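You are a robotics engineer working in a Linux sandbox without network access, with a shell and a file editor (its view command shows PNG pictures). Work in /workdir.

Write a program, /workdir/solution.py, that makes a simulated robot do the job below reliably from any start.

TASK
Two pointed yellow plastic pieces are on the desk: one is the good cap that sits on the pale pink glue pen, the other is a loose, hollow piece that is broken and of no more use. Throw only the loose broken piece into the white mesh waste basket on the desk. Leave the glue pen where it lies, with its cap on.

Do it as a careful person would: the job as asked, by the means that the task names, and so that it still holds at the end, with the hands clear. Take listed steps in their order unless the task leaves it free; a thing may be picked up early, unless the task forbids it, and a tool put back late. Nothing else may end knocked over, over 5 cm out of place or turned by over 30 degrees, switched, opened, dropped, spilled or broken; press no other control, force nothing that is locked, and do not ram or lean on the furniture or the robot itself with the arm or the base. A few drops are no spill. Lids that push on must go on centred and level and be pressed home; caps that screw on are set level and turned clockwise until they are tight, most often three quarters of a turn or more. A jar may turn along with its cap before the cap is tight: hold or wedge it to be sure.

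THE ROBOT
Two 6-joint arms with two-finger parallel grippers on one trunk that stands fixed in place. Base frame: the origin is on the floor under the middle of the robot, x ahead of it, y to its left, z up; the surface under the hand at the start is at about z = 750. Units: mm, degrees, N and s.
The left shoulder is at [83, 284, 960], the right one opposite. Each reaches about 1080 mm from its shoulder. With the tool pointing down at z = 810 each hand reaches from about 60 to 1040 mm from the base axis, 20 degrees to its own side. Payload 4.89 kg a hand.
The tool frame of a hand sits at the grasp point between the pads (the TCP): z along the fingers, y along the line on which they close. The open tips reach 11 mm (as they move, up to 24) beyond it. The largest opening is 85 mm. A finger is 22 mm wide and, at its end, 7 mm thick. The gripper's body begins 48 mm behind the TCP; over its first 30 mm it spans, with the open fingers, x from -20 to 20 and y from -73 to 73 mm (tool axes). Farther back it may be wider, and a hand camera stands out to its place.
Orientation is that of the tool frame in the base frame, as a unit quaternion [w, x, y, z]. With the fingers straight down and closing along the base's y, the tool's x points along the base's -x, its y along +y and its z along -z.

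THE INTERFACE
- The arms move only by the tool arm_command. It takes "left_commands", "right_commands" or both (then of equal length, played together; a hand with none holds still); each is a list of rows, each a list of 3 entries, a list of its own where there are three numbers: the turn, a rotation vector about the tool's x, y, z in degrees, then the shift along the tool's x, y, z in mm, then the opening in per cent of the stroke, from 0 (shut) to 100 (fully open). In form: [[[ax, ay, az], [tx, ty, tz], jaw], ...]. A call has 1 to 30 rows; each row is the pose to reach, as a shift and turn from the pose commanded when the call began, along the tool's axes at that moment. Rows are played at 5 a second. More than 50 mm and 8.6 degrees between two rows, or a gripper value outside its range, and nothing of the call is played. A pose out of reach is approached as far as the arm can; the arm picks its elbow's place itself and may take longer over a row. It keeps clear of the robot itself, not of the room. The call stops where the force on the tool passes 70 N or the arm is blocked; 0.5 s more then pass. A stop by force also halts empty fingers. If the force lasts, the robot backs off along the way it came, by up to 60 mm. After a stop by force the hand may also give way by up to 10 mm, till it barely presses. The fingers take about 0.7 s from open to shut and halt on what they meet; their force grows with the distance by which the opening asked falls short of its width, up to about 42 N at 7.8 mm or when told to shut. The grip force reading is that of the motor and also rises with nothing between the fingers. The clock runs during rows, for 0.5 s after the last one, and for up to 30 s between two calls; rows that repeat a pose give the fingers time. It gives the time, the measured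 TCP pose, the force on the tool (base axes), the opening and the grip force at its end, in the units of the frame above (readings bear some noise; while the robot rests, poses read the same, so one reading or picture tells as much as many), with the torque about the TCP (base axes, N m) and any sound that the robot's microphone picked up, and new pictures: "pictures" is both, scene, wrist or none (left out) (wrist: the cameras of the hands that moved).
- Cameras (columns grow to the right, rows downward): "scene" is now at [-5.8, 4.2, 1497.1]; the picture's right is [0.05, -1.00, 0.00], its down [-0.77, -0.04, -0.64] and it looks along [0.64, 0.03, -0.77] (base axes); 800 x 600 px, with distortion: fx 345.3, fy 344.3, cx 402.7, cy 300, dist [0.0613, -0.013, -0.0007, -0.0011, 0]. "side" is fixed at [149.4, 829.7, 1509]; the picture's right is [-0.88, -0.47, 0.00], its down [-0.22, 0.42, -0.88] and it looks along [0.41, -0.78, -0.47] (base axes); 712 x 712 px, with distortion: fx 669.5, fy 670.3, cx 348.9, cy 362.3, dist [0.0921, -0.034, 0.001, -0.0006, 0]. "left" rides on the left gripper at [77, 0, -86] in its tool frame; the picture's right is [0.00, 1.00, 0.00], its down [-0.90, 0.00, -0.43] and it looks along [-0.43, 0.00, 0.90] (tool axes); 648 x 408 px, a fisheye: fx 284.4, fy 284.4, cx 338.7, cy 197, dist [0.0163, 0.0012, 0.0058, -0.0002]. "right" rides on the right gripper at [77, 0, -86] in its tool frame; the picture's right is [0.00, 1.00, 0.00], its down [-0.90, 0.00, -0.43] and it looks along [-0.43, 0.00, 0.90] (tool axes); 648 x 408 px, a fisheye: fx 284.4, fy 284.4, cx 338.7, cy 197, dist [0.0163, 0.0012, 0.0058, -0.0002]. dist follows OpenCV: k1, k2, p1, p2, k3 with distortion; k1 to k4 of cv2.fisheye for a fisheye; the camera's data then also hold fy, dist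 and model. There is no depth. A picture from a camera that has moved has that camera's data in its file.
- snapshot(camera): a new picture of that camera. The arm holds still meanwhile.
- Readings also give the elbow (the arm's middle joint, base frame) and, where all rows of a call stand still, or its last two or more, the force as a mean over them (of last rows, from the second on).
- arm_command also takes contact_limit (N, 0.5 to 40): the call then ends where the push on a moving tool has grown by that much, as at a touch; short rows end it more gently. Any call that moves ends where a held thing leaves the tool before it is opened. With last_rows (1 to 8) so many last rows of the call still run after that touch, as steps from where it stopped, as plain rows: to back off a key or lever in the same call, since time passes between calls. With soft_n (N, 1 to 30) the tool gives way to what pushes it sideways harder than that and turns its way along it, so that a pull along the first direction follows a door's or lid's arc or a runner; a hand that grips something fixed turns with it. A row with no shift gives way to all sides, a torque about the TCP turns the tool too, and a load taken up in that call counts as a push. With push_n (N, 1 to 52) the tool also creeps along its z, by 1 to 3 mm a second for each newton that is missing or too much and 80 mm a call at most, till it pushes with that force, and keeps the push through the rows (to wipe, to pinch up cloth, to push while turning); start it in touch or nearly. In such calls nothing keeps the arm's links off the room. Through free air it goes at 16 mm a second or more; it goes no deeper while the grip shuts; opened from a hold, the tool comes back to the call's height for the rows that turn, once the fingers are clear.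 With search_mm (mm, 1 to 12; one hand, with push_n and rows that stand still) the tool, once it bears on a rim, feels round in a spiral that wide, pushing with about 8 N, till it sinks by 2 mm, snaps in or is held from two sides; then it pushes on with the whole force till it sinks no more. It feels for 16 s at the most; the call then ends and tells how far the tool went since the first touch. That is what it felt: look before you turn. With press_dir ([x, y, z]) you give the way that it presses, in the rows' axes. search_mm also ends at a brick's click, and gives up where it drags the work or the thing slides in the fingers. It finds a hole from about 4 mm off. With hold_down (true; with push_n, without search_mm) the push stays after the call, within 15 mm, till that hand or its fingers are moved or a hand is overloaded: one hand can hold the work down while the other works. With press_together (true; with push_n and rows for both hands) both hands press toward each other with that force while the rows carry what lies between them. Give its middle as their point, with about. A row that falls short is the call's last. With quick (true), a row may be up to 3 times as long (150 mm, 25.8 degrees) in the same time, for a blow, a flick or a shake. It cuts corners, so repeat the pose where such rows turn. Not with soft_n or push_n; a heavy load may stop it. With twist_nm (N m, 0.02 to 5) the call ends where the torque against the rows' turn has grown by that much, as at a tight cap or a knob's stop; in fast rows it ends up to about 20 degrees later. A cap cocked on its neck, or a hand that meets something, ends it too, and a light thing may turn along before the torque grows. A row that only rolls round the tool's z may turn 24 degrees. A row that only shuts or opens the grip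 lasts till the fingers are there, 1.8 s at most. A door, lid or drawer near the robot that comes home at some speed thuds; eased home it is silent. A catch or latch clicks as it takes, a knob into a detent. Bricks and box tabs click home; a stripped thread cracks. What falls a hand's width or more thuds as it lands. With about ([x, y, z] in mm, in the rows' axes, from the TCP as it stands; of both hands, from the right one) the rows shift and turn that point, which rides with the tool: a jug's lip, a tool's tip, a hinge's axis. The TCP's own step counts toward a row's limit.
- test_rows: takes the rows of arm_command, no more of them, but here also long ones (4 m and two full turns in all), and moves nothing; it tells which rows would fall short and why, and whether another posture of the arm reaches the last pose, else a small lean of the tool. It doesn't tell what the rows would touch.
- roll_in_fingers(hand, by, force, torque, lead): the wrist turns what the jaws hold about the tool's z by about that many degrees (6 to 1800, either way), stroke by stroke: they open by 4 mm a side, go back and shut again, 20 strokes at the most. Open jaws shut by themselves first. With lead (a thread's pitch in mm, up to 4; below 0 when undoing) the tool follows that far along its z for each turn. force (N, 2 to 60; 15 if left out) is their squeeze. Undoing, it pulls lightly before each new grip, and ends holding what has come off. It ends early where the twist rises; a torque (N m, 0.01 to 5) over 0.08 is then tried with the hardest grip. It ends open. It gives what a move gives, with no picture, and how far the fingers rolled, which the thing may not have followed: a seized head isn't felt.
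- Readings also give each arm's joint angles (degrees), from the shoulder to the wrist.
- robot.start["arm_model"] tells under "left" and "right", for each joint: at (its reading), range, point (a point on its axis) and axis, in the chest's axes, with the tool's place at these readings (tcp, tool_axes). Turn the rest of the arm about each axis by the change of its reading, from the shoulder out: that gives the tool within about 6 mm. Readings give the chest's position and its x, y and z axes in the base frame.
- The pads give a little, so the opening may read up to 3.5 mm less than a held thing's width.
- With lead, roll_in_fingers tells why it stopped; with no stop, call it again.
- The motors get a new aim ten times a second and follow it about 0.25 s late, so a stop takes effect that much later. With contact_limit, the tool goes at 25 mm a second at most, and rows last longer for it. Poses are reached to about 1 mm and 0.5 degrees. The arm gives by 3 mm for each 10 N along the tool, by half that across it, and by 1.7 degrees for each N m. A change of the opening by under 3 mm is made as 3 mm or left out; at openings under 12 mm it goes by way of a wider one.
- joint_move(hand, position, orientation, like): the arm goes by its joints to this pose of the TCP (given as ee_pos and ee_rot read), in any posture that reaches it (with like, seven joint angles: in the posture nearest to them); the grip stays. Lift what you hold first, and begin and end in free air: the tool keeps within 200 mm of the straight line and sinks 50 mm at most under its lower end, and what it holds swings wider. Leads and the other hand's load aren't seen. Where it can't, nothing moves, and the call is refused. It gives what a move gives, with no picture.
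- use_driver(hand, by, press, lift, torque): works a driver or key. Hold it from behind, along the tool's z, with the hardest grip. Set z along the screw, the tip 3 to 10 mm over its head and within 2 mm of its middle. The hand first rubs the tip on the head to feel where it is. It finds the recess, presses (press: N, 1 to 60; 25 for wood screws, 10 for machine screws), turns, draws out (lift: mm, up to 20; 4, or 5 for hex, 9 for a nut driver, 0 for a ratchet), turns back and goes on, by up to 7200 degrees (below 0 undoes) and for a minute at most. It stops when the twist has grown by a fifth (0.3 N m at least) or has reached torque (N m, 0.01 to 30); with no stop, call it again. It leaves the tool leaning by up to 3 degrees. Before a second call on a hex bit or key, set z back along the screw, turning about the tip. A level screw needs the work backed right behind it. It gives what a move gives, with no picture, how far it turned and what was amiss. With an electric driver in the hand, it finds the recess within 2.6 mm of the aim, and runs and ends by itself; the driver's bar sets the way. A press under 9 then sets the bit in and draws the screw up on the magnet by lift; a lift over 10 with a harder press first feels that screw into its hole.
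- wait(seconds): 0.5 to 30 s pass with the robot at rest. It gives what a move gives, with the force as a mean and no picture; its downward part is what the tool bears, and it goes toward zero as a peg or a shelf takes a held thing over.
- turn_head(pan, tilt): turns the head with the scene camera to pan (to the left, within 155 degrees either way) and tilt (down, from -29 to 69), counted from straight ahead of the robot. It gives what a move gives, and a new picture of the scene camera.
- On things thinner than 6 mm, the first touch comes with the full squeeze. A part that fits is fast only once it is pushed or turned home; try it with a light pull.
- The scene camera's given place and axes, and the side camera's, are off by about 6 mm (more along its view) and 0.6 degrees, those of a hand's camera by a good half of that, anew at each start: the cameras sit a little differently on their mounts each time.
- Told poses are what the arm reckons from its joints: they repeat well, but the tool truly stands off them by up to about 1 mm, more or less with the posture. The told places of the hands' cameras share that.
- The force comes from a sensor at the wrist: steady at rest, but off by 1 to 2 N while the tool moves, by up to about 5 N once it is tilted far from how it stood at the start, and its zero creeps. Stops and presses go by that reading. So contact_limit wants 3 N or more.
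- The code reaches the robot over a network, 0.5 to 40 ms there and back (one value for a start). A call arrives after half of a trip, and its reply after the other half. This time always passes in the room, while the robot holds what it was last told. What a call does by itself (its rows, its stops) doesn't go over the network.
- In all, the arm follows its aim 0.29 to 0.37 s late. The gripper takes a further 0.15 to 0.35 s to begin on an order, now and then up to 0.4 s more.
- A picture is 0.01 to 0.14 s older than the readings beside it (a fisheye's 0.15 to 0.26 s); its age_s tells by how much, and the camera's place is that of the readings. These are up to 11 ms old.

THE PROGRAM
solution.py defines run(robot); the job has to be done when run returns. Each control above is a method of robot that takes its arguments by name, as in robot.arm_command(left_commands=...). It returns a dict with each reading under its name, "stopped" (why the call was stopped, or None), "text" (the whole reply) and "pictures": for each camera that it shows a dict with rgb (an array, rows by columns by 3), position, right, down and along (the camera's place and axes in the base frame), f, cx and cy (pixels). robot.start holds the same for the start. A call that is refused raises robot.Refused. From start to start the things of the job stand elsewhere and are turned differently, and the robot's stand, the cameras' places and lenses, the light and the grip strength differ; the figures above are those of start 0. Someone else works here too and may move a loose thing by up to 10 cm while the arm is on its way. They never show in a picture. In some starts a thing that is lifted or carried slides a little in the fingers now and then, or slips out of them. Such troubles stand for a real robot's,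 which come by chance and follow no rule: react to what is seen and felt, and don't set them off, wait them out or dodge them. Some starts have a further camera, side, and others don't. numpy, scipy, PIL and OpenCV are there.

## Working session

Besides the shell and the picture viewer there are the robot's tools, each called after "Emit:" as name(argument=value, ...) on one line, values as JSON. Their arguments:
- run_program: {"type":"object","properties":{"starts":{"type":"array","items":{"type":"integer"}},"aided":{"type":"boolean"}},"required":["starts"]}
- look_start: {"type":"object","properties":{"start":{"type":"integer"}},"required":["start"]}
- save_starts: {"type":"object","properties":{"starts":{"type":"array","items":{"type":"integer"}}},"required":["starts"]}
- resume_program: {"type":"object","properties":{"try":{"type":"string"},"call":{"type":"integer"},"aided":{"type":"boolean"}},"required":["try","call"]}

Start 0 reads:
time: 0.0
left_ee_pos: [438.6, 348.9, 1285.5]
left_ee_rot: [0.0, 0.0, 1.0, 0.0]
left_ft_force: [0.0, 0.0, 0.0]
left_moment: [0.0, 0.0, 0.0]
left_opening: 85.2
left_grasp_force: 0.1
left_joint angles: [-9.7, -13.5, 0.0, 80.3, 66.9, 90.0, -9.7]
left_elbow: [-36.9, 396.0, 1373.1]
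right_ee_pos: [382.2, -65.8, 1231.0]
right_ee_rot: [0.0, 0.0, 1.0, 0.001]
right_ft_force: [0.0, 0.0, 0.0]
right_moment: [0.0, 0.0, 0.0]
right_opening: 85.2
right_grasp_force: 0.1
right_joint angles: [31.4, -3.0, 0.0, 80.0, 77.0, 90.0, 31.5]
right_elbow: [37.0, -426.1, 1384.1]
chest position: [-0.1, 0.0, 959.9]
chest axes: [[1.0, -0.0002, 0.0], [0.0002, 1.0, 0.0], [0.0, 0.0, 1.0]]
head pan, tilt: [3.0, 50.4]
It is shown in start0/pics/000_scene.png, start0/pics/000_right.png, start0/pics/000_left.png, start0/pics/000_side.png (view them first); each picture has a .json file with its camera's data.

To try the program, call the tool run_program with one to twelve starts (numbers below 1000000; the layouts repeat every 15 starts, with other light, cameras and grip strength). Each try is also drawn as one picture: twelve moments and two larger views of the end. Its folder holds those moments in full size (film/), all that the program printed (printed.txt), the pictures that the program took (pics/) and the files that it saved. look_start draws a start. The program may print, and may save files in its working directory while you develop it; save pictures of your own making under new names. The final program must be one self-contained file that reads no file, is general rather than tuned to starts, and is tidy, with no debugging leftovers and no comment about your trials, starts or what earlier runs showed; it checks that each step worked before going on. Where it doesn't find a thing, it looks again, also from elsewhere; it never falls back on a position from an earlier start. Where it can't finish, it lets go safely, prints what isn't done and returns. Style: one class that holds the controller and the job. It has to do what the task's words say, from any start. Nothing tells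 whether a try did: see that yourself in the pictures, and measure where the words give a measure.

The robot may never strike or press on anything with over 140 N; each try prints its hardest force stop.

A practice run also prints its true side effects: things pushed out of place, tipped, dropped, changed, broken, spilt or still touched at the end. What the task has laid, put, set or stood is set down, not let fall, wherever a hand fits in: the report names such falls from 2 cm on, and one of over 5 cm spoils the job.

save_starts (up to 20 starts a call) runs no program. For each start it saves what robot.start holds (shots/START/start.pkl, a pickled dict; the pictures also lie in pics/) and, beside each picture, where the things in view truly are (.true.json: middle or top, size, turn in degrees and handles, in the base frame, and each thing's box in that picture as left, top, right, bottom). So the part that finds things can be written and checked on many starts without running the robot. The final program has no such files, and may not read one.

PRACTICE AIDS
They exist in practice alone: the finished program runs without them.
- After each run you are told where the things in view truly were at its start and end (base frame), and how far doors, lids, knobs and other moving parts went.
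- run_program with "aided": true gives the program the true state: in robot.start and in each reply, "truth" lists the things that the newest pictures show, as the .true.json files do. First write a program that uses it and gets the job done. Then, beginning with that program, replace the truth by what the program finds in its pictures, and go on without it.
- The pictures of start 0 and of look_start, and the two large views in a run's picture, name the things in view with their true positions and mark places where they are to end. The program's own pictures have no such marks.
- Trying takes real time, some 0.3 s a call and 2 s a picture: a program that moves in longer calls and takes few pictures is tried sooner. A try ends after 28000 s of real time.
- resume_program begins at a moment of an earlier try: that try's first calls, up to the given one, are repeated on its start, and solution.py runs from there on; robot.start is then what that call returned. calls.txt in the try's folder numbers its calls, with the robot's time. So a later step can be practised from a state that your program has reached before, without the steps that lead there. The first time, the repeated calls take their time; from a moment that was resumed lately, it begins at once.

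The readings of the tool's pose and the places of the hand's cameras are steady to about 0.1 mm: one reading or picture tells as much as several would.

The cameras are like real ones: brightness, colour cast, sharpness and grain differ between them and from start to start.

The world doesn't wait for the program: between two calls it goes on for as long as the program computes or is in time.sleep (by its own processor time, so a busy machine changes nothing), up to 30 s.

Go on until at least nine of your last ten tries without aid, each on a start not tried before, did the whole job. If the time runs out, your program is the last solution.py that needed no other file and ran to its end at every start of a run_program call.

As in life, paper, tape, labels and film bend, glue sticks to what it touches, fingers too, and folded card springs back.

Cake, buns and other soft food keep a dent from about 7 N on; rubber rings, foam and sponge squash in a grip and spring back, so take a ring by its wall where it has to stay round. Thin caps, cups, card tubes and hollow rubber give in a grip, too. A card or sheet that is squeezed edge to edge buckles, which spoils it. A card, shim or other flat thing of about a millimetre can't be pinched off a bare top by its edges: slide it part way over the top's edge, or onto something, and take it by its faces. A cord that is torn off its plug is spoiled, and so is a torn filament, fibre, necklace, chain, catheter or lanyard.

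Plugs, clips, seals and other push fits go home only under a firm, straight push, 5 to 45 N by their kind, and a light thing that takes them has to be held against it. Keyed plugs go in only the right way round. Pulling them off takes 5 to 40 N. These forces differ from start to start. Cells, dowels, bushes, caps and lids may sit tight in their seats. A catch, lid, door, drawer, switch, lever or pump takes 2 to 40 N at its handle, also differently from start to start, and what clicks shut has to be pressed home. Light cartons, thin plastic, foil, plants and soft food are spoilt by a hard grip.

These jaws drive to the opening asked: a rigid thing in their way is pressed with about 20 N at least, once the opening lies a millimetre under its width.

```bash
cd /workdir; ls -laR . | head -50; cat start0/pics/*.json; nproc; free -g; python -c "import cv2,scipy,numpy;print(cv2.__version__,scipy.__version__,numpy.__version__)"; pip list 2>/dev/null
```

```text
.:
total 16
drwxr-xr-x  4 agent agent 4096 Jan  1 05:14 .
drwxr-xr-x 22 root  root  4096 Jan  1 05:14 ..
drwxr-xr-x  2 agent agent 4096 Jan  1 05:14 pics
drwxr-xr-x  3 agent agent 4096 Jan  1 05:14 start0

./pics:
total 8
drwxr-xr-x 2 agent agent 4096 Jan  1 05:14 .
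drwxr-xr-x 4 agent agent 4096 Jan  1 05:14 ..

./start0:
total 12
drwxr-xr-x 3 agent agent 4096 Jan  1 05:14 .
drwxr-xr-x 4 agent agent 4096 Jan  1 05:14 ..
drwxr-xr-x 2 agent agent 4096 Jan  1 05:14 pics

./start0/pics:
total 1884
drwxr-xr-x 2 agent agent   4096 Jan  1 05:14 .
drwxr-xr-x 3 agent agent   4096 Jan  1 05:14 ..
-rw-r--r-- 1 agent agent    269 Jan  1  1970 000_left.json
-rw-r--r-- 1 agent agent 362099 Jan  1  1970 000_left.png
-rw-r--r-- 1 agent agent    268 Jan  1  1970 000_right.json
-rw-r--r-- 1 agent agent 382439 Jan  1  1970 000_right.png
-rw-r--r-- 1 agent agent    270 Jan  1  1970 000_scene.json
-rw-r--r-- 1 agent agent 508959 Jan  1  1970 000_scene.png
-rw-r--r-- 1 agent agent    274 Jan  1  1970 000_side.json
-rw-r--r-- 1 agent agent 640160 Jan  1  1970 000_side.png
{"position": [362.0, 348.8, 1369.7], "right": [0.0017, 1.0, 0.0011], "down": [0.9028, -0.0021, 0.4302], "along": [0.4302, 0.0003, -0.9028], "f": 284.4, "cx": 338.7, "cy": 197.0, "fy": 284.4, "dist": [0.0163, 0.0012, 0.0058, -0.0002], "model": "fisheye", "age_s": 0.169}{"position": [304.1, -65.5, 1316.3], "right": [0.0015, 1.0, 0.0019], "down": [0.9028, -0.0021, 0.4301], "along": [0.4301, 0.0011, -0.9028], "f": 284.4, "cx": 338.7, "cy": 197.0, "fy": 284.4, "dist": [0.0163, 0.0012, 0.0058, -0.0002], "model": "fisheye", "age_s": 0.19}{"position": [-5.8, 4.2, 1497.1], "right": [0.0519, -0.9987, 0.0], "down": [-0.7693, -0.04, -0.6376], "along": [0.6368, 0.0331, -0.7703], "f": 345.3, "cx": 402.7, "cy": 300.0, "fy": 344.3, "dist": [0.0613, -0.013, -0.0007, -0.0011, 0], "model": "radial", "age_s": 0.026}{"position": [149.4, 829.7, 1509.0], "right": [-0.8842, -0.4671, 0.0], "down": [-0.2216, 0.4196, -0.8802], "along": [0.4111, -0.7783, -0.4745], "f": 669.5, "cx": 348.9, "cy": 362.3, "fy": 670.3,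 "dist": [0.0921, -0.034, 0.001, -0.0006, 0], "model": "radial", "age_s": 0.126}2
               total        used        free      shared  buff/cache   available
Mem:               3           0           3           0           0           3
Swap:              0           0           0
4.12.0 1.16.1 2.3.5
```

View /workdir/start0/pics/000_scene.png

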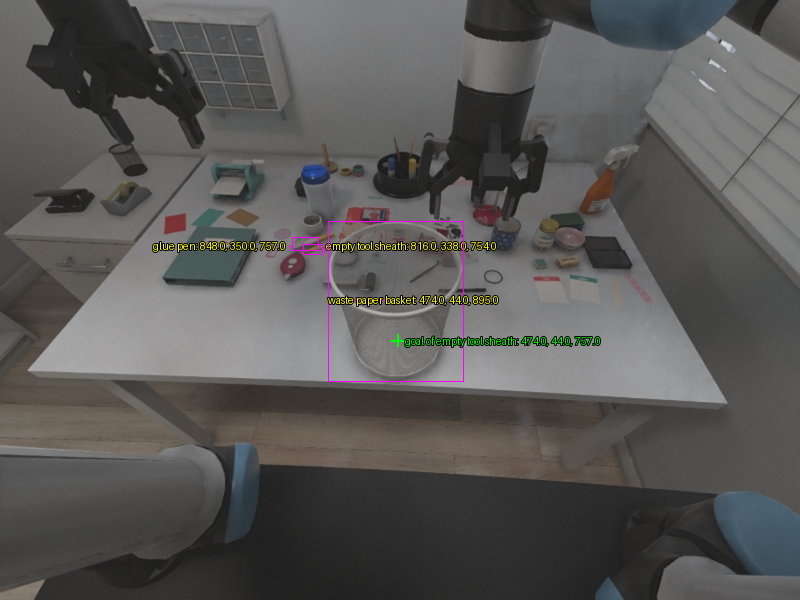

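View /workdir/start0/pics/000_right.png

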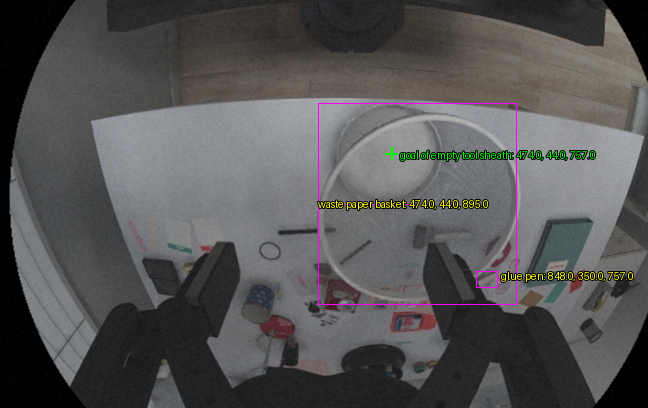

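View /workdir/start0/pics/000_left.png

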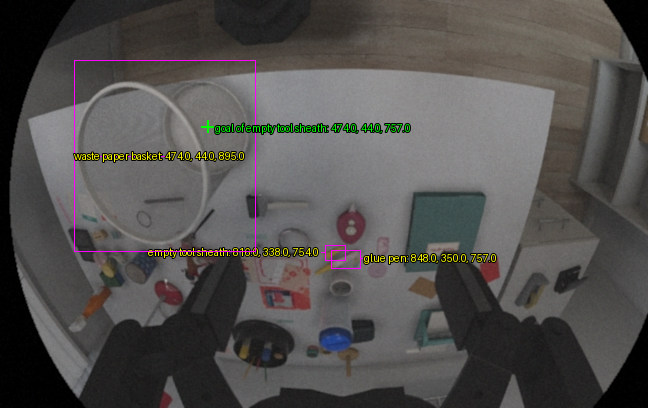

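View /workdir/start0/pics/000_side.png

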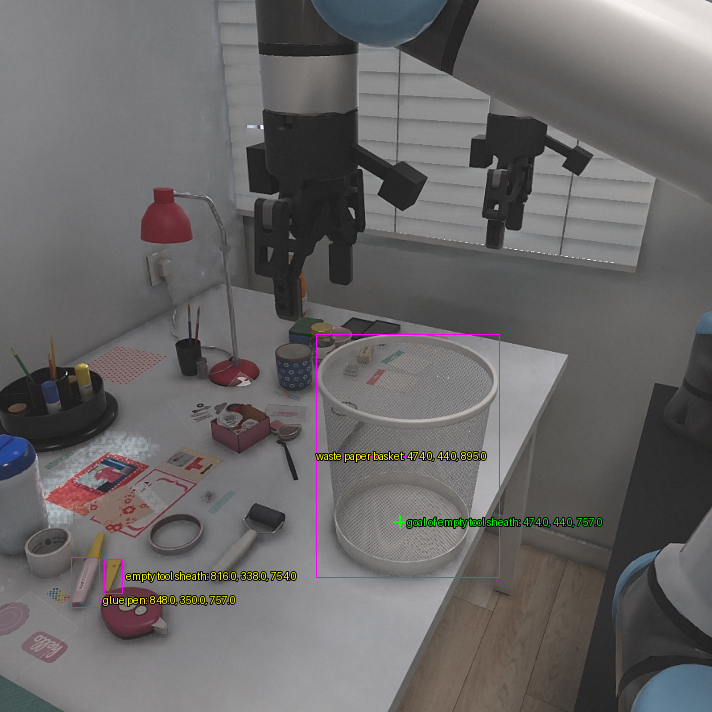

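Emit:
save_starts(starts=[0,1,2,3,4,5,6,7,8,9,10,11,12,13,14,15,16,17,18,19])

```text
shots/0: start.pkl, pics/000_scene.true.json, pics/000_right.true.json, pics/000_left.true.json, pics/000_side.true.json
shots/1: start.pkl, pics/000_scene.true.json, pics/000_right.true.json, pics/000_left.true.json, pics/000_side.true.json
shots/2: start.pkl, pics/000_scene.true.json, pics/000_right.true.json, pics/000_left.true.json, pics/000_side.true.json
shots/3: start.pkl, pics/000_scene.true.json, pics/000_right.true.json, pics/000_left.true.json, pics/000_side.true.json
shots/4: start.pkl, pics/000_scene.true.json, pics/000_right.true.json, pics/000_left.true.json, pics/000_side.true.json
shots/5: start.pkl, pics/000_scene.true.json, pics/000_right.true.json, pics/000_left.true.json, pics/000_side.true.json
shots/6: start.pkl, pics/000_scene.true.json, pics/000_right.true.json, pics/000_left.true.json, pics/000_side.true.json
shots/7: start.pkl, pics/000_scene.true.json, pics/000_right.true.json, pics/000_left.true.json, pics/000_side.true.json
shots/8: start.pkl, pics/000_scene.true.json, pics/000_right.true.json, pics/000_left.true.json, pics/000_side.true.json
shots/9: start.pkl, pics/000_scene.true.json, pics/000_right.true.json, pics/000_left.true.json, pics/000_side.true.json
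shots/10: start.pkl, pics/000_scene.true.json, pics/000_right.true.json, pics/000_left.true.json, pics/000_side.true.json
shots/11: start.pkl, pics/000_scene.true.json, pics/000_right.true.json, pics/000_left.true.json, pics/000_side.true.json
shots/12: start.pkl, pics/000_scene.true.json, pics/000_right.true.json, pics/000_left.true.json, pics/000_side.true.json
shots/13: start.pkl, pics/000_scene.true.json, pics/000_right.true.json, pics/000_left.true.json, pics/000_side.true.json
shots/14: start.pkl, pics/000_scene.true.json, pics/000_right.true.json, pics/000_left.true.json, pics/000_side.true.json
shots/15: start.pkl, pics/000_scene.true.json, pics/000_right.true.json, pics/000_left.true.json, pics/000_side.true.json
shots/16: start.pkl, pics/000_scene.true.json, pics/000_right.true.json, pics/000_left.true.json, pics/000_side.true.json
shots/17: start.pkl, pics/000_scene.true.json, pics/000_right.true.json, pics/000_left.true.json, pics/000_side.true.json
shots/18: start.pkl, pics/000_scene.true.json, pics/000_right.true.json, pics/000_left.true.json, pics/000_side.true.json
shots/19: start.pkl, pics/000_scene.true.json, pics/000_right.true.json, pics/000_left.true.json, pics/000_side.true.json
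```

```bash
cd /workdir; ls shots/0 shots/0/pics shots/5/pics; cat shots/0/pics/*.true.json; echo; python -c "
import pickle
s=pickle.load(open('shots/0/start.pkl','rb'))
for k,v in s.items():
    if k=='pictures':
        for c,p in v.items(): print(c,{a:(b.shape if a=='rgb' else b) for a,b in p.items()})
    else: print(k,repr(v))
"
```

```text
shots/0:
pics
start.pkl

shots/0/pics:
000_left.json
000_left.png
000_left.true.json
000_right.json
000_right.png
000_right.true.json
000_scene.json
000_scene.png
000_scene.true.json
000_side.json
000_side.png
000_side.true.json

shots/5/pics:
000_left.json
000_left.png
000_left.true.json
000_right.json
000_right.png
000_right.true.json
000_scene.json
000_scene.png
000_scene.true.json
000_side.json
000_side.png
000_side.true.json
{"time_s": 0.0, "things": [{"name": "empty tool sheath", "centre": [816.0, 338.0, 754.0], "size": [59.0, 21.0, 9.0], "yaw": -55.0, "tilt": 0, "foot_top_z": [750.0, 759.0], "box": [325, 245, 345, 260]}, {"name": "waste paper basket", "centre": [474.0, 44.0, 895.0], "size": [260.0, 260.0, 290.0], "yaw": 88.0, "tilt": 0, "foot_top_z": [750.0, 1040.0], "box": [74, 60, 255, 251]}, {"name": "glue pen", "centre": [848.0, 350.0, 757.0], "size": [15.0, 23.0, 120.0], "yaw": -147.0, "tilt": 90, "foot_top_z": [750.0, 765.0], "box": [331, 250, 360, 268]}]}{"time_s": 0.0, "things": [{"name": "empty tool sheath", "centre": [816.0, 338.0, 754.0], "size": [59.0, 21.0, 9.0], "yaw": -55.0, "tilt": 0, "foot_top_z": [750.0, 759.0]}, {"name": "waste paper basket", "centre": [474.0, 44.0, 895.0], "size": [260.0, 260.0, 290.0], "yaw": 88.0, "tilt": 0, "foot_top_z": [750.0, 1040.0], "box": [318, 103, 516, 304]}, {"name": "glue pen", "centre": [848.0, 350.0, 757.0], "size": [15.0, 23.0, 120.0], "yaw": -147.0, "tilt": 90, "foot_top_z":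 [750.0, 765.0], "box": [476, 271, 497, 287]}]}{"time_s": 0.0, "things": [{"name": "empty tool sheath", "centre": [816.0, 338.0, 754.0], "size": [59.0, 21.0, 9.0], "yaw": -55.0, "tilt": 0, "foot_top_z": [750.0, 759.0], "box": [303, 244, 322, 254]}, {"name": "waste paper basket", "centre": [474.0, 44.0, 895.0], "size": [260.0, 260.0, 290.0], "yaw": 88.0, "tilt": 0, "foot_top_z": [750.0, 1040.0], "box": [328, 221, 463, 381]}, {"name": "glue pen", "centre": [848.0, 350.0, 757.0], "size": [15.0, 23.0, 120.0], "yaw": -147.0, "tilt": 90, "foot_top_z": [750.0, 765.0], "box": [292, 237, 318, 250]}]}{"time_s": 0.0, "things": [{"name": "empty tool sheath", "centre": [816.0, 338.0, 754.0], "size": [59.0, 21.0, 9.0], "yaw": -55.0, "tilt": 0, "foot_top_z": [750.0, 759.0], "box": [104, 559, 122, 593]}, {"name": "waste paper basket", "centre": [474.0, 44.0, 895.0], "size": [260.0, 260.0, 290.0], "yaw": 88.0, "tilt": 0, "foot_top_z": [750.0, 1040.0], "box": [316, 334, 499, 577]}, {"name": "glue pen", "centre": [848.0, 350.0, 757.0], "size": [15.0, 23.0, 120.0], "yaw": -147.0, "tilt": 90, "foot_top_z": [750.0, 765.0], "box": [71, 557, 99, 607]}]}
stopped None
text 'time: 0.0\nleft_ee_pos: [438.6, 348.9, 1285.5]\nleft_ee_rot: [0.0, 0.0, 1.0, 0.0]\nleft_ft_force: [0.0, 0.0, 0.0]\nleft_moment: [0.0, 0.0, 0.0]\nleft_opening: 85.2\nleft_grasp_force: 0.1\nleft_joint angles: [-9.7, -13.5, 0.0, 80.3, 66.9, 90.0, -9.7]\nleft_elbow: [-36.9, 396.0, 1373.1]\nright_ee_pos: [382.2, -65.8, 1231.0]\nright_ee_rot: [0.0, 0.0, 1.0, 0.001]\nright_ft_force: [0.0, 0.0, 0.0]\nright_moment: [0.0, 0.0, 0.0]\nright_opening: 85.2\nright_grasp_force: 0.1\nright_joint angles: [31.4, -3.0, 0.0, 80.0, 77.0, 90.0, 31.5]\nright_elbow: [37.0, -426.1, 1384.1]\nchest position: [-0.1, 0.0, 959.9]\nchest axes: [[1.0, -0.0002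, 0.0], [0.0002, 1.0, 0.0], [0.0, 0.0, 1.0]]\nhead pan, tilt: [3.0, 50.4]'
time 0.0
left_ee_pos [438.6, 348.9, 1285.5]
left_ee_rot [0.0, 0.0, 1.0, 0.0]
left_ft_force [0.0, 0.0, 0.0]
left_moment [0.0, 0.0, 0.0]
left_opening 85.2
left_grasp_force 0.1
left_joint angles [-9.7, -13.5, 0.0, 80.3, 66.9, 90.0, -9.7]
left_elbow [-36.9, 396.0, 1373.1]
right_ee_pos [382.2, -65.8, 1231.0]
right_ee_rot [0.0, 0.0, 1.0, 0.001]
right_ft_force [0.0, 0.0, 0.0]
right_moment [0.0, 0.0, 0.0]
right_opening 85.2
right_grasp_force 0.1
right_joint angles [31.4, -3.0, 0.0, 80.0, 77.0, 90.0, 31.5]
right_elbow [37.0, -426.1, 1384.1]
chest position [-0.1, 0.0, 959.9]
chest axes [[1.0, -0.0002, 0.0], [0.0002, 1.0, 0.0], [0.0, 0.0, 1.0]]
head pan, tilt [3.0, 50.4]
scene {'position': array([  -5.8,    4.2, 1497.1]), 'right': array([ 0.0519, -0.9987,  0.    ]), 'down': array([-0.7693, -0.04  , -0.6376]), 'along': array([ 0.6368,  0.0331, -0.7703]), 'f': 345.3, 'cx': 402.7, 'cy': 300.0, 'fy': 344.3, 'dist': array([ 0.0613, -0.013 , -0.0007, -0.0011,  0.    ]), 'model': 'radial', 'age_s': 0.026, 'rgb': (600, 800, 3)}
right {'position': array([ 304.1,  -65.5, 1316.3]), 'right': array([0.0015, 1.    , 0.0019]), 'down': array([ 0.9028, -0.0021,  0.4301]), 'along': array([ 0.4301,  0.0011, -0.9028]), 'f': 284.4, 'cx': 338.7, 'cy': 197.0, 'fy': 284.4, 'dist': array([ 0.0163,  0.0012,  0.0058, -0.0002]), 'model': 'fisheye', 'age_s': 0.19, 'rgb': (408, 648, 3)}
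left {'position': array([ 362. ,  348.8, 1369.7]), 'right': array([0.0017, 1.    , 0.0011]), 'down': array([ 0.9028, -0.0021,  0.4302]), 'along': array([ 4.302e-01,  3.000e-04, -9.028e-01]), 'f': 284.4, 'cx': 338.7, 'cy': 197.0, 'fy': 284.4, 'dist': array([ 0.0163,  0.0012,  0.0058, -0.0002]), 'model': 'fisheye', 'age_s': 0.169, 'rgb': (408, 648, 3)}
side {'position': array([ 149.4,  829.7, 1509. ]), 'right': array([-0.8842, -0.4671,  0.    ]), 'down': array([-0.2216,  0.4196, -0.8802]), 'along': array([ 0.4111, -0.7783, -0.4745]), 'f': 669.5, 'cx': 348.9, 'cy': 362.3, 'fy': 670.3, 'dist': array([ 0.0921, -0.034 ,  0.001 , -0.0006,  0.    ]), 'model': 'radial', 'age_s': 0.126, 'rgb': (712, 712, 3)}
arm_model {'left': {'at': [-9.72, -13.52, 0.0, 80.35, 66.86, 90.01, -9.74], 'range': [[-170.0, 170.0], [-95.0, 112.0], [0.0, 0.0], [2.0, 164.0], [-66.0, 273.0], [-170.0, 170.0], [-175.0, 175.0]], 'point': [[60.0, 420.0, 0.0], [83.3, 284.0, 0.0], [83.3, 284.0, 0.0], [-36.8, 396.3, 413.2], [318.4, 457.2, 567.5], [339.9, 332.0, 567.5], [438.5, 348.9, 467.5]], 'axis': [[0.0, 0.0, -1.0], [-0.1689, 0.9856, 0.0], [0.0, 0.0, 0.0], [-0.1689, 0.9856, 0.0], [0.1689, -0.9856, 0.0], [0.9856, 0.1689, 0.0005], [-0.0005, -0.0003, 1.0]], 'slides': [False, False, False, False, False, False, False], 'tcp': [438.6, 349.0, 325.5], 'tool_axes': [[-1.0, 0.0003, -0.0005], [0.0003, 1.0, 0.0003], [0.0005, 0.0003, -1.0]]}, 'right': {'at': [31.44, -3.02, 0.0, 79.97, 77.0, 89.96, 31.46], 'range': [[-170.0, 170.0], [-95.0, 112.0], [0.0, 0.0], [2.0, 164.0], [-66.0, 273.0], [-170.0, 170.0], [-175.0, 175.0]], 'point': [[60.0, -420.0, 0.0], [-12.0, -302.3, 0.0], [-12.0, -302.3, 0.0], [37.2, -425.7, 424.4], [363.0, -226.5, 513.0], [296.8, -118.2, 513.0], [382.1, -65.9, 413.1]], 'axis': [[0.0, 0.0, 1.0], [-0.5217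, 0.8531, 0.0], [0.0, 0.0, 0.0], [-0.5217, 0.8531, 0.0], [0.5217, -0.8531, 0.0], [-0.8531, -0.5217, -0.001], [0.0005, 0.0011, -1.0]], 'slides': [False, False, False, False, False, False, False], 'tcp': [382.2, -65.7, 271.0], 'tool_axes': [[-1.0, 0.0003, -0.0005], [0.0003, 1.0, 0.0011], [0.0005, 0.0011, -1.0]]}}
```

```bash
cd /workdir; cat > tab.py <<'E'
import pickle,json,glob,os
for s in sorted(int(x) for x in os.listdir('shots')):
    st=pickle.load(open(f'shots/{s}/start.pkl','rb'))
    T={}
    for f in glob.glob(f'shots/{s}/pics/*.true.json'):
        for t in json.load(open(f))['things']: T[t['name']]=t
    print(s,list(st['pictures']),st['left_ee_pos'],st['right_ee_pos'],st['head pan, tilt'],st['chest position'], st['pictures']['scene']['position'])
    for n,t in T.items(): print('    ',n,t['centre'],t['size'],t['yaw'],t['tilt'],t['foot_top_z'])
E
python tab.py
python -c "
import cv2,numpy as np
for k in range(3):
    ims=[cv2.imread(f'shots/{s}/pics/000_scene.png') for s in range(k*6,k*6+6)]
    ims=[cv2.putText(i[60:460].copy(),str(k*6+j),(10,30),0,1,(0,255,0),2) for j,i in enumerate(ims)]
    cv2.imwrite(f'pics/m{k}.png',np.vstack([np.hstack(ims[i:i+2]) for i in (0,2,4)]))
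"
```

```text
0 ['scene', 'right', 'left', 'side'] [438.6, 348.9, 1285.5] [382.2, -65.8, 1231.0] [3.0, 50.4] [-0.1, 0.0, 959.9] [  -5.8    4.2 1497.1]
     empty tool sheath [816.0, 338.0, 754.0] [59.0, 21.0, 9.0] -55.0 0 [750.0, 759.0]
     waste paper basket [474.0, 44.0, 895.0] [260.0, 260.0, 290.0] 88.0 0 [750.0, 1040.0]
     glue pen [848.0, 350.0, 757.0] [15.0, 23.0, 120.0] -147.0 90 [750.0, 765.0]
1 ['scene', 'right', 'left', 'side'] [321.8, 217.9, 1323.8] [378.9, -85.5, 1286.9] [0.6, 46.0] [-0.0, -0.0, 959.9] [-1.5000e+00  9.0000e-01  1.5034e+03]
     empty tool sheath [766.0, 338.0, 754.0] [59.0, 21.0, 9.0] -55.0 0 [750.0, 759.0]
     waste paper basket [434.0, -61.0, 895.0] [260.0, 260.0, 290.0] -78.0 0 [750.0, 1040.0]
     glue pen [798.0, 350.0, 757.0] [15.0, 23.0, 120.0] -147.0 90 [750.0, 765.0]
2 ['scene', 'right', 'left', 'side'] [443.6, 342.2, 1276.4] [375.0, -103.4, 1268.7] [8.4, 59.6] [0.2, -0.1, 960.0] [ -16.7   10.2 1485. ]
     empty tool sheath [766.0, 338.0, 754.0] [59.0, 21.0, 9.0] -55.0 0 [750.0, 759.0]
     waste paper basket [413.0, -60.0, 895.0] [260.0, 260.0, 290.0] -3.0 0 [750.0, 1040.0]
     glue pen [798.0, 350.0, 757.0] [15.0, 23.0, 120.0] -147.0 90 [750.0, 765.0]
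3 ['scene', 'right', 'left', 'side'] [397.6, 258.7, 1300.4] [385.3, -41.9, 1291.7] [-10.2, 50.2] [-0.0, 0.0, 960.0] [  -6.8  -14.2 1497.3]
     empty tool sheath [766.0, 288.0, 754.0] [59.0, 21.0, 9.0] -55.0 0 [750.0, 759.0]
     waste paper basket [420.0, -53.0, 895.0] [260.0, 260.0, 290.0] -11.0 0 [750.0, 1040.0]
     glue pen [798.0, 300.0, 757.0] [15.0, 23.0, 120.0] -147.0 90 [750.0, 765.0]
4 ['scene', 'right', 'left', 'side'] [373.7, 291.6, 1324.8] [384.3, -54.7, 1231.0] [-6.6, 49.6] [0.1, -0.0, 960.1] [  -5.3   -9.3 1498.2]
     empty tool sheath [766.0, 388.0, 754.0] [59.0, 21.0, 9.0] -55.0 0 [750.0, 759.0]
     waste paper basket [420.0, 4.0, 895.0] [260.0, 260.0, 290.0] -79.0 0 [750.0, 1040.0]
     glue pen [798.0, 400.0, 757.0] [15.0, 23.0, 120.0] -147.0 90 [750.0, 765.0]
5 ['scene', 'right', 'left', 'side'] [326.6, 209.3, 1334.5] [381.7, -69.7, 1231.4] [-7.3, 59.0] [-0.1, 0.0, 959.8] [ -15.8   -9.1 1485.7]
     empty tool sheath [766.0, 338.0, 754.0] [59.0, 21.0, 9.0] -55.0 0 [750.0, 759.0]
     waste paper basket [429.0, -122.0, 895.0] [260.0, 260.0, 290.0] -173.0 0 [750.0, 1040.0]
     glue pen [798.0, 350.0, 757.0] [15.0, 23.0, 120.0] -147.0 90 [750.0, 765.0]
6 ['scene', 'right', 'left', 'side'] [376.4, 289.2, 1348.5] [379.7, -83.4, 1230.9] [-2.3, 50.6] [-0.1, -0.0, 959.9] [  -5.9   -3.2 1496.8]
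     empty tool sheath [816.0, 388.0, 754.0] [59.0, 21.0, 9.0] -55.0 0 [750.0, 759.0]
     waste paper basket [471.0, -92.0, 895.0] [260.0, 260.0, 290.0] -5.0 0 [750.0, 1040.0]
     glue pen [848.0, 400.0, 757.0] [15.0, 23.0, 120.0] -147.0 90 [750.0, 765.0]
7 ['scene', 'right', 'left', 'side'] [426.8, 362.8, 1280.7] [387.8, -11.1, 1231.1] [15.1, 47.4] [0.1, -0.2, 959.8] [  -5.6   21.6 1501.3]
     empty tool sheath [766.0, 338.0, 754.0] [59.0, 21.0, 9.0] -55.0 0 [750.0, 759.0]
     waste paper basket [431.0, 10.0, 895.0] [260.0, 260.0, 290.0] -87.0 0 [750.0, 1040.0]
     glue pen [798.0, 350.0, 757.0] [15.0, 23.0, 120.0] -147.0 90 [750.0, 765.0]
8 ['scene', 'right', 'left', 'side'] [469.1, 306.7, 1230.8] [374.4, -102.1, 1288.9] [-2.6, 52.8] [0.2, 0.0, 959.9] [  -8.2   -3.5 1493.8]
     empty tool sheath [816.0, 288.0, 754.0] [59.0, 21.0, 9.0] -55.0 0 [750.0, 759.0]
     waste paper basket [472.0, -134.0, 895.0] [260.0, 260.0, 290.0] -100.0 0 [750.0, 1040.0]
     glue pen [848.0, 300.0, 757.0] [15.0, 23.0, 120.0] -147.0 90 [750.0, 765.0]
9 ['scene', 'right', 'left', 'side'] [320.9, 219.1, 1333.7] [380.9, -73.6, 1230.9] [14.1, 49.4] [-0.0, -0.2, 960.0] [  -7.    19.8 1498.6]
     empty tool sheath [766.0, 338.0, 754.0] [59.0, 21.0, 9.0] -55.0 0 [750.0, 759.0]
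     waste paper basket [417.0, 0.0, 895.0] [260.0, 260.0, 290.0] 96.0 0 [750.0, 1040.0]
     glue pen [798.0, 350.0, 757.0] [15.0, 23.0, 120.0] -147.0 90 [750.0, 765.0]
10 ['scene', 'right', 'left', 'side'] [416.2, 226.5, 1252.9] [370.3, -116.5, 1272.3] [5.1, 50.6] [0.1, -0.1, 960.0] [  -6.2    7.2 1496.7]
     empty tool sheath [816.0, 338.0, 754.0] [59.0, 21.0, 9.0] -55.0 0 [750.0, 759.0]
     waste paper basket [473.0, -147.0, 895.0] [260.0, 260.0, 290.0] 4.0 0 [750.0, 1040.0]
     glue pen [848.0, 350.0, 757.0] [15.0, 23.0, 120.0] -147.0 90 [750.0, 765.0]
11 ['scene', 'right', 'left', 'side'] [324.2, 213.3, 1312.8] [384.2, -56.0, 1231.7] [-1.7, 49.1] [0.0, -0.2, 960.1] [  -4.4   -2.5 1498.9]
     empty tool sheath [766.0, 338.0, 754.0] [59.0, 21.0, 9.0] -55.0 0 [750.0, 759.0]
     waste paper basket [420.0, -4.0, 895.0] [260.0, 260.0, 290.0] 102.0 0 [750.0, 1040.0]
     glue pen [798.0, 350.0, 757.0] [15.0, 23.0, 120.0] -147.0 90 [750.0, 765.0]
12 ['scene', 'right', 'left', 'side'] [364.4, 303.1, 1348.3] [386.2, -35.6, 1300.5] [-7.8, 50.2] [0.0, 0.1, 960.1] [  -6.2  -10.9 1497.4]
     empty tool sheath [816.0, 388.0, 754.0] [59.0, 21.0, 9.0] -55.0 0 [750.0, 759.0]
     waste paper basket [485.0, -97.0, 895.0] [260.0, 260.0, 290.0] 11.0 0 [750.0, 1040.0]
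     glue pen [848.0, 400.0, 757.0] [15.0, 23.0, 120.0] -147.0 90 [750.0, 765.0]
13 ['scene', 'right', 'left', 'side'] [335.3, 194.8, 1320.7] [378.4, -90.6, 1265.9] [-6.3, 52.9] [-0.0, 0.0, 960.1] [  -8.7   -8.6 1493.7]
     empty tool sheath [766.0, 288.0, 754.0] [59.0, 21.0, 9.0] -55.0 0 [750.0, 759.0]
     waste paper basket [414.0, -77.0, 895.0] [260.0, 260.0, 290.0] -98.0 0 [750.0, 1040.0]
     glue pen [798.0, 300.0, 757.0] [15.0, 23.0, 120.0] -147.0 90 [750.0, 765.0]
14 ['scene', 'right', 'left', 'side'] [316.1, 225.1, 1338.9] [386.8, -28.7, 1231.0] [0.1, 53.0] [-0.0, 0.0, 960.0] [-8.4000e+00  1.0000e-01  1.4934e+03]
     empty tool sheath [766.0, 388.0, 754.0] [59.0, 21.0, 9.0] -55.0 0 [750.0, 759.0]
     waste paper basket [420.0, -36.0, 895.0] [260.0, 260.0, 290.0] -90.0 0 [750.0, 1040.0]
     glue pen [798.0, 400.0, 757.0] [15.0, 23.0, 120.0] -147.0 90 [750.0, 765.0]
15 ['scene', 'right', 'left', 'side'] [387.4, 275.0, 1312.1] [381.9, -68.0, 1230.5] [9.5, 49.0] [0.1, 0.1, 960.0] [  -5.4   13.5 1499. ]
     empty tool sheath [816.0, 338.0, 754.0] [59.0, 21.0, 9.0] -55.0 0 [750.0, 759.0]
     waste paper basket [474.0, 44.0, 895.0] [260.0, 260.0, 290.0] 88.0 0 [750.0, 1040.0]
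     glue pen [848.0, 350.0, 757.0] [15.0, 23.0, 120.0] -147.0 90 [750.0, 765.0]
16 ['scene', 'right', 'left', 'side'] [409.5, 239.7, 1277.9] [385.6, -44.1, 1251.4] [-3.9, 54.0] [0.2, 0.1, 960.0] [  -9.6   -5.2 1492.1]
     empty tool sheath [766.0, 338.0, 754.0] [59.0, 21.0, 9.0] -55.0 0 [750.0, 759.0]
     waste paper basket [434.0, -61.0, 895.0] [260.0, 260.0, 290.0] -78.0 0 [750.0, 1040.0]
     glue pen [798.0, 350.0, 757.0] [15.0, 23.0, 120.0] -147.0 90 [750.0, 765.0]
17 ['scene', 'right', 'left', 'side'] [395.8, 260.7, 1273.8] [386.9, -28.6, 1231.4] [5.3, 55.5] [0.1, 0.1, 960.0] [ -11.4    6.8 1490.2]
     empty tool sheath [766.0, 338.0, 754.0] [59.0, 21.0, 9.0] -55.0 0 [750.0, 759.0]
     waste paper basket [413.0, -60.0, 895.0] [260.0, 260.0, 290.0] -3.0 0 [750.0, 1040.0]
     glue pen [798.0, 350.0, 757.0] [15.0, 23.0, 120.0] -147.0 90 [750.0, 765.0]
18 ['scene', 'right', 'left', 'side'] [381.6, 282.5, 1354.5] [372.7, -108.8, 1276.9] [-15.0, 52.3] [0.1, 0.0, 959.8] [ -10.3  -20.3 1494.5]
     empty tool sheath [766.0, 288.0, 754.0] [59.0, 21.0, 9.0] -55.0 0 [750.0, 759.0]
     waste paper basket [420.0, -53.0, 895.0] [260.0, 260.0, 290.0] -11.0 0 [750.0, 1040.0]
     glue pen [798.0, 300.0, 757.0] [15.0, 23.0, 120.0] -147.0 90 [750.0, 765.0]
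19 ['scene', 'right', 'left', 'side'] [391.1, 401.5, 1314.3] [388.1, -7.4, 1279.4] [17.4, 46.5] [-0.0, -0.2, 960.0] [  -5.7   25.1 1502.7]
     empty tool sheath [766.0, 388.0, 754.0] [59.0, 21.0, 9.0] -55.0 0 [750.0, 759.0]
     waste paper basket [420.0, 4.0, 895.0] [260.0, 260.0, 290.0] -79.0 0 [750.0, 1040.0]
     glue pen [798.0, 400.0, 757.0] [15.0, 23.0, 120.0] -147.0 90 [750.0, 765.0]
```

View /workdir/pics/m0.png

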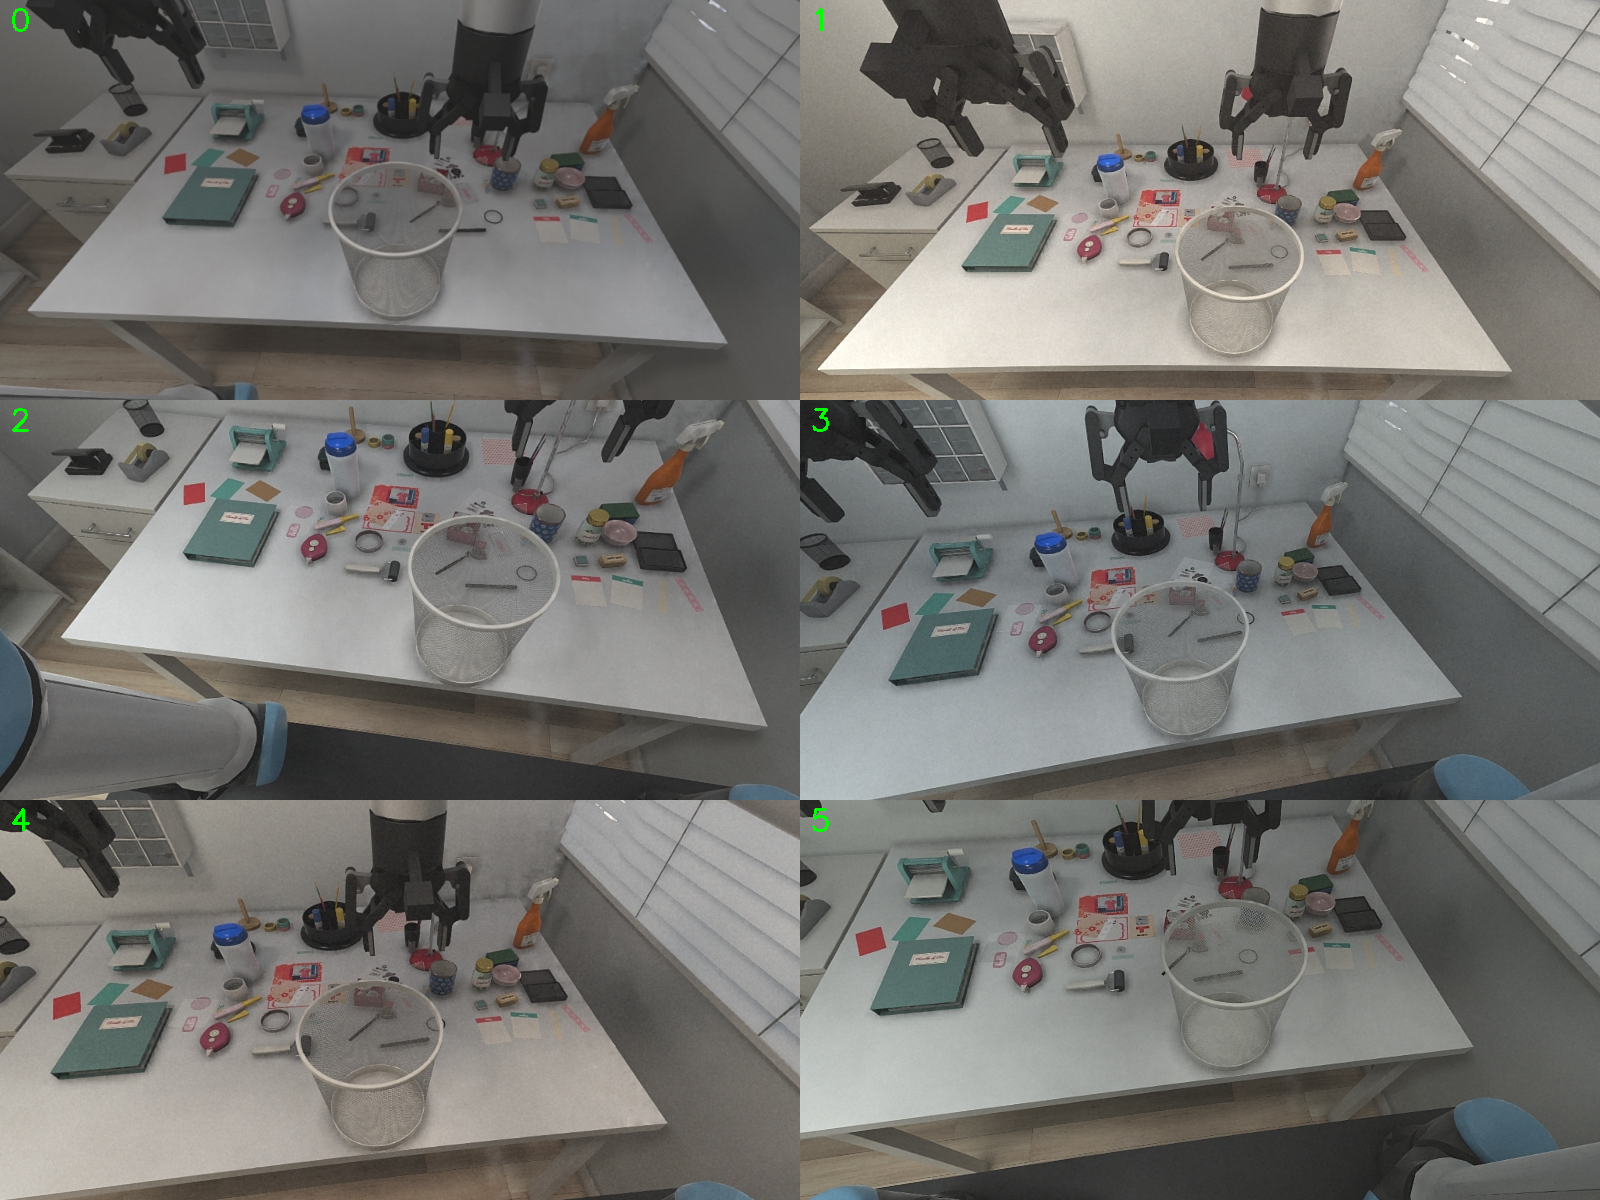

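View /workdir/pics/m1.png

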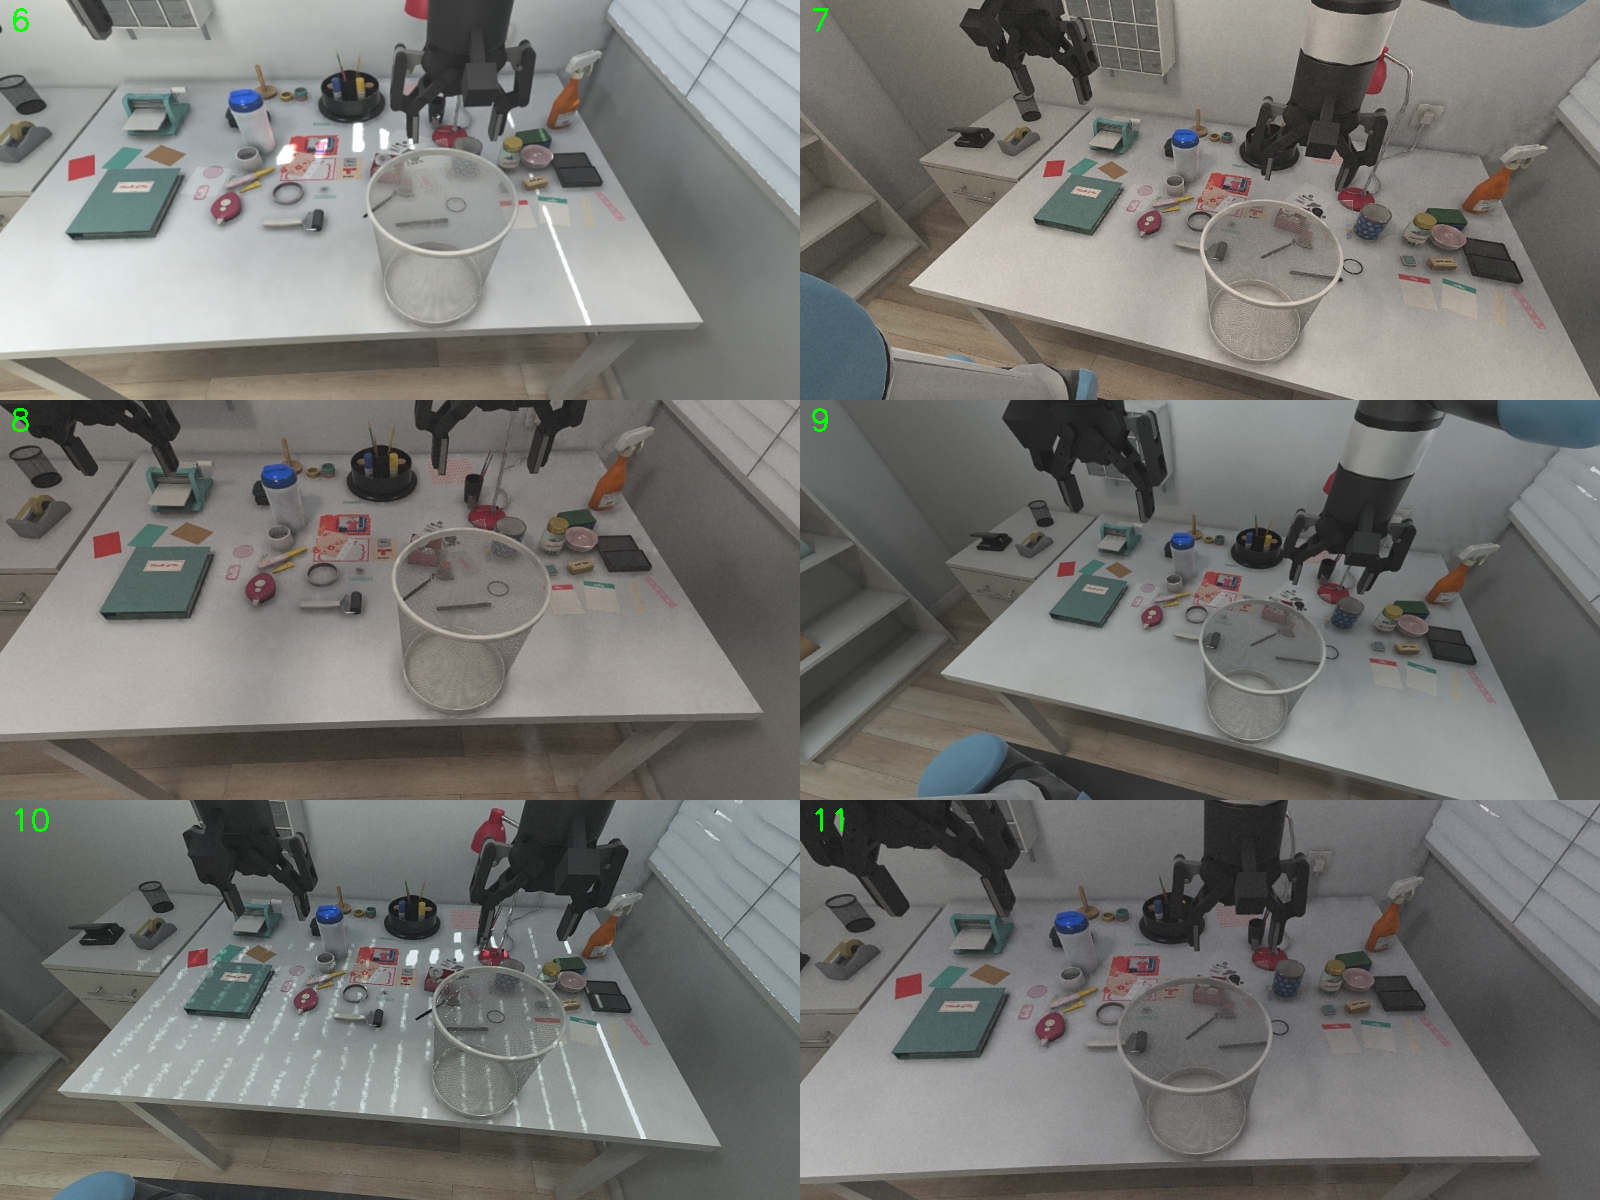

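```bash
cd /workdir; cat > solution.py <<'E'
import numpy as np, pickle
from scipy.spatial.transform import Rotation as Rot
def rot(q): return Rot.from_quat([q[1],q[2],q[3],q[0]])
def down(yaw,lean=0): return Rot.from_euler('z',yaw,degrees=True)*Rot.from_euler('y',180+lean,degrees=True)
class J:
    def __init__(s,r):
        s.r=r; s.last=r.start
        s.p=np.array(r.start['left_ee_pos']); s.R=rot(r.start['left_ee_rot']); s.jaw=100
    def move(s,p,R=None,jaw=None,step=40,**kw):
        R=s.R if R is None else R; jaw=s.jaw if jaw is None else jaw
        d=s.R.inv().apply(np.array(p)-s.p); w=(s.R.inv()*R).as_rotvec(degrees=True)
        n=int(max(2,np.ceil(np.linalg.norm(d)/step),np.ceil(np.linalg.norm(w)/8)))
        rows=[[(w*k/n).tolist(),(d*k/n).tolist(),jaw] for k in range(1,n+1)]
        rows.append(rows[-1])
        s.last=s.r.arm_command(left_commands=rows,**kw)
        s.p=np.array(p,float); s.R=R; s.jaw=jaw
        print(p,s.last['text'])
        return s.last
def run(robot):
    j=J(robot)
    T={t['name']:t for t in robot.start['truth']} if isinstance(robot.start['truth'],list) else None
    print(robot.start['truth'])
    c=np.array(T['empty tool sheath']['centre'])
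    j.move([c[0]-100,c[1],1150],down(0),pictures='wrist')
    j.move([c[0]-30,c[1],1000],down(0),pictures='wrist')
    j.move([c[0],c[1],900],down(35),pictures='wrist')
    j.move([c[0],c[1],900],down(-55),pictures='both')
    j.move([c[0],c[1],830],down(-55),jaw=45,pictures='wrist')
    robot.snapshot(camera='side')
    j.move([c[0],c[1],800],down(-55),jaw=40,pictures='wrist')
    robot.snapshot(camera='side')
    j.move([c[0],c[1],1000],down(-55),jaw=0,pictures='wrist')
E
python -c "
import cv2,numpy as np
i=cv2.imread('shots/0/pics/000_side.png')[480:680,0:220]
cv2.imwrite('pics/z.png',cv2.resize(i,None,fx=5,fy=5,interpolation=cv2.INTER_CUBIC))"
```

```text
(no output)
```

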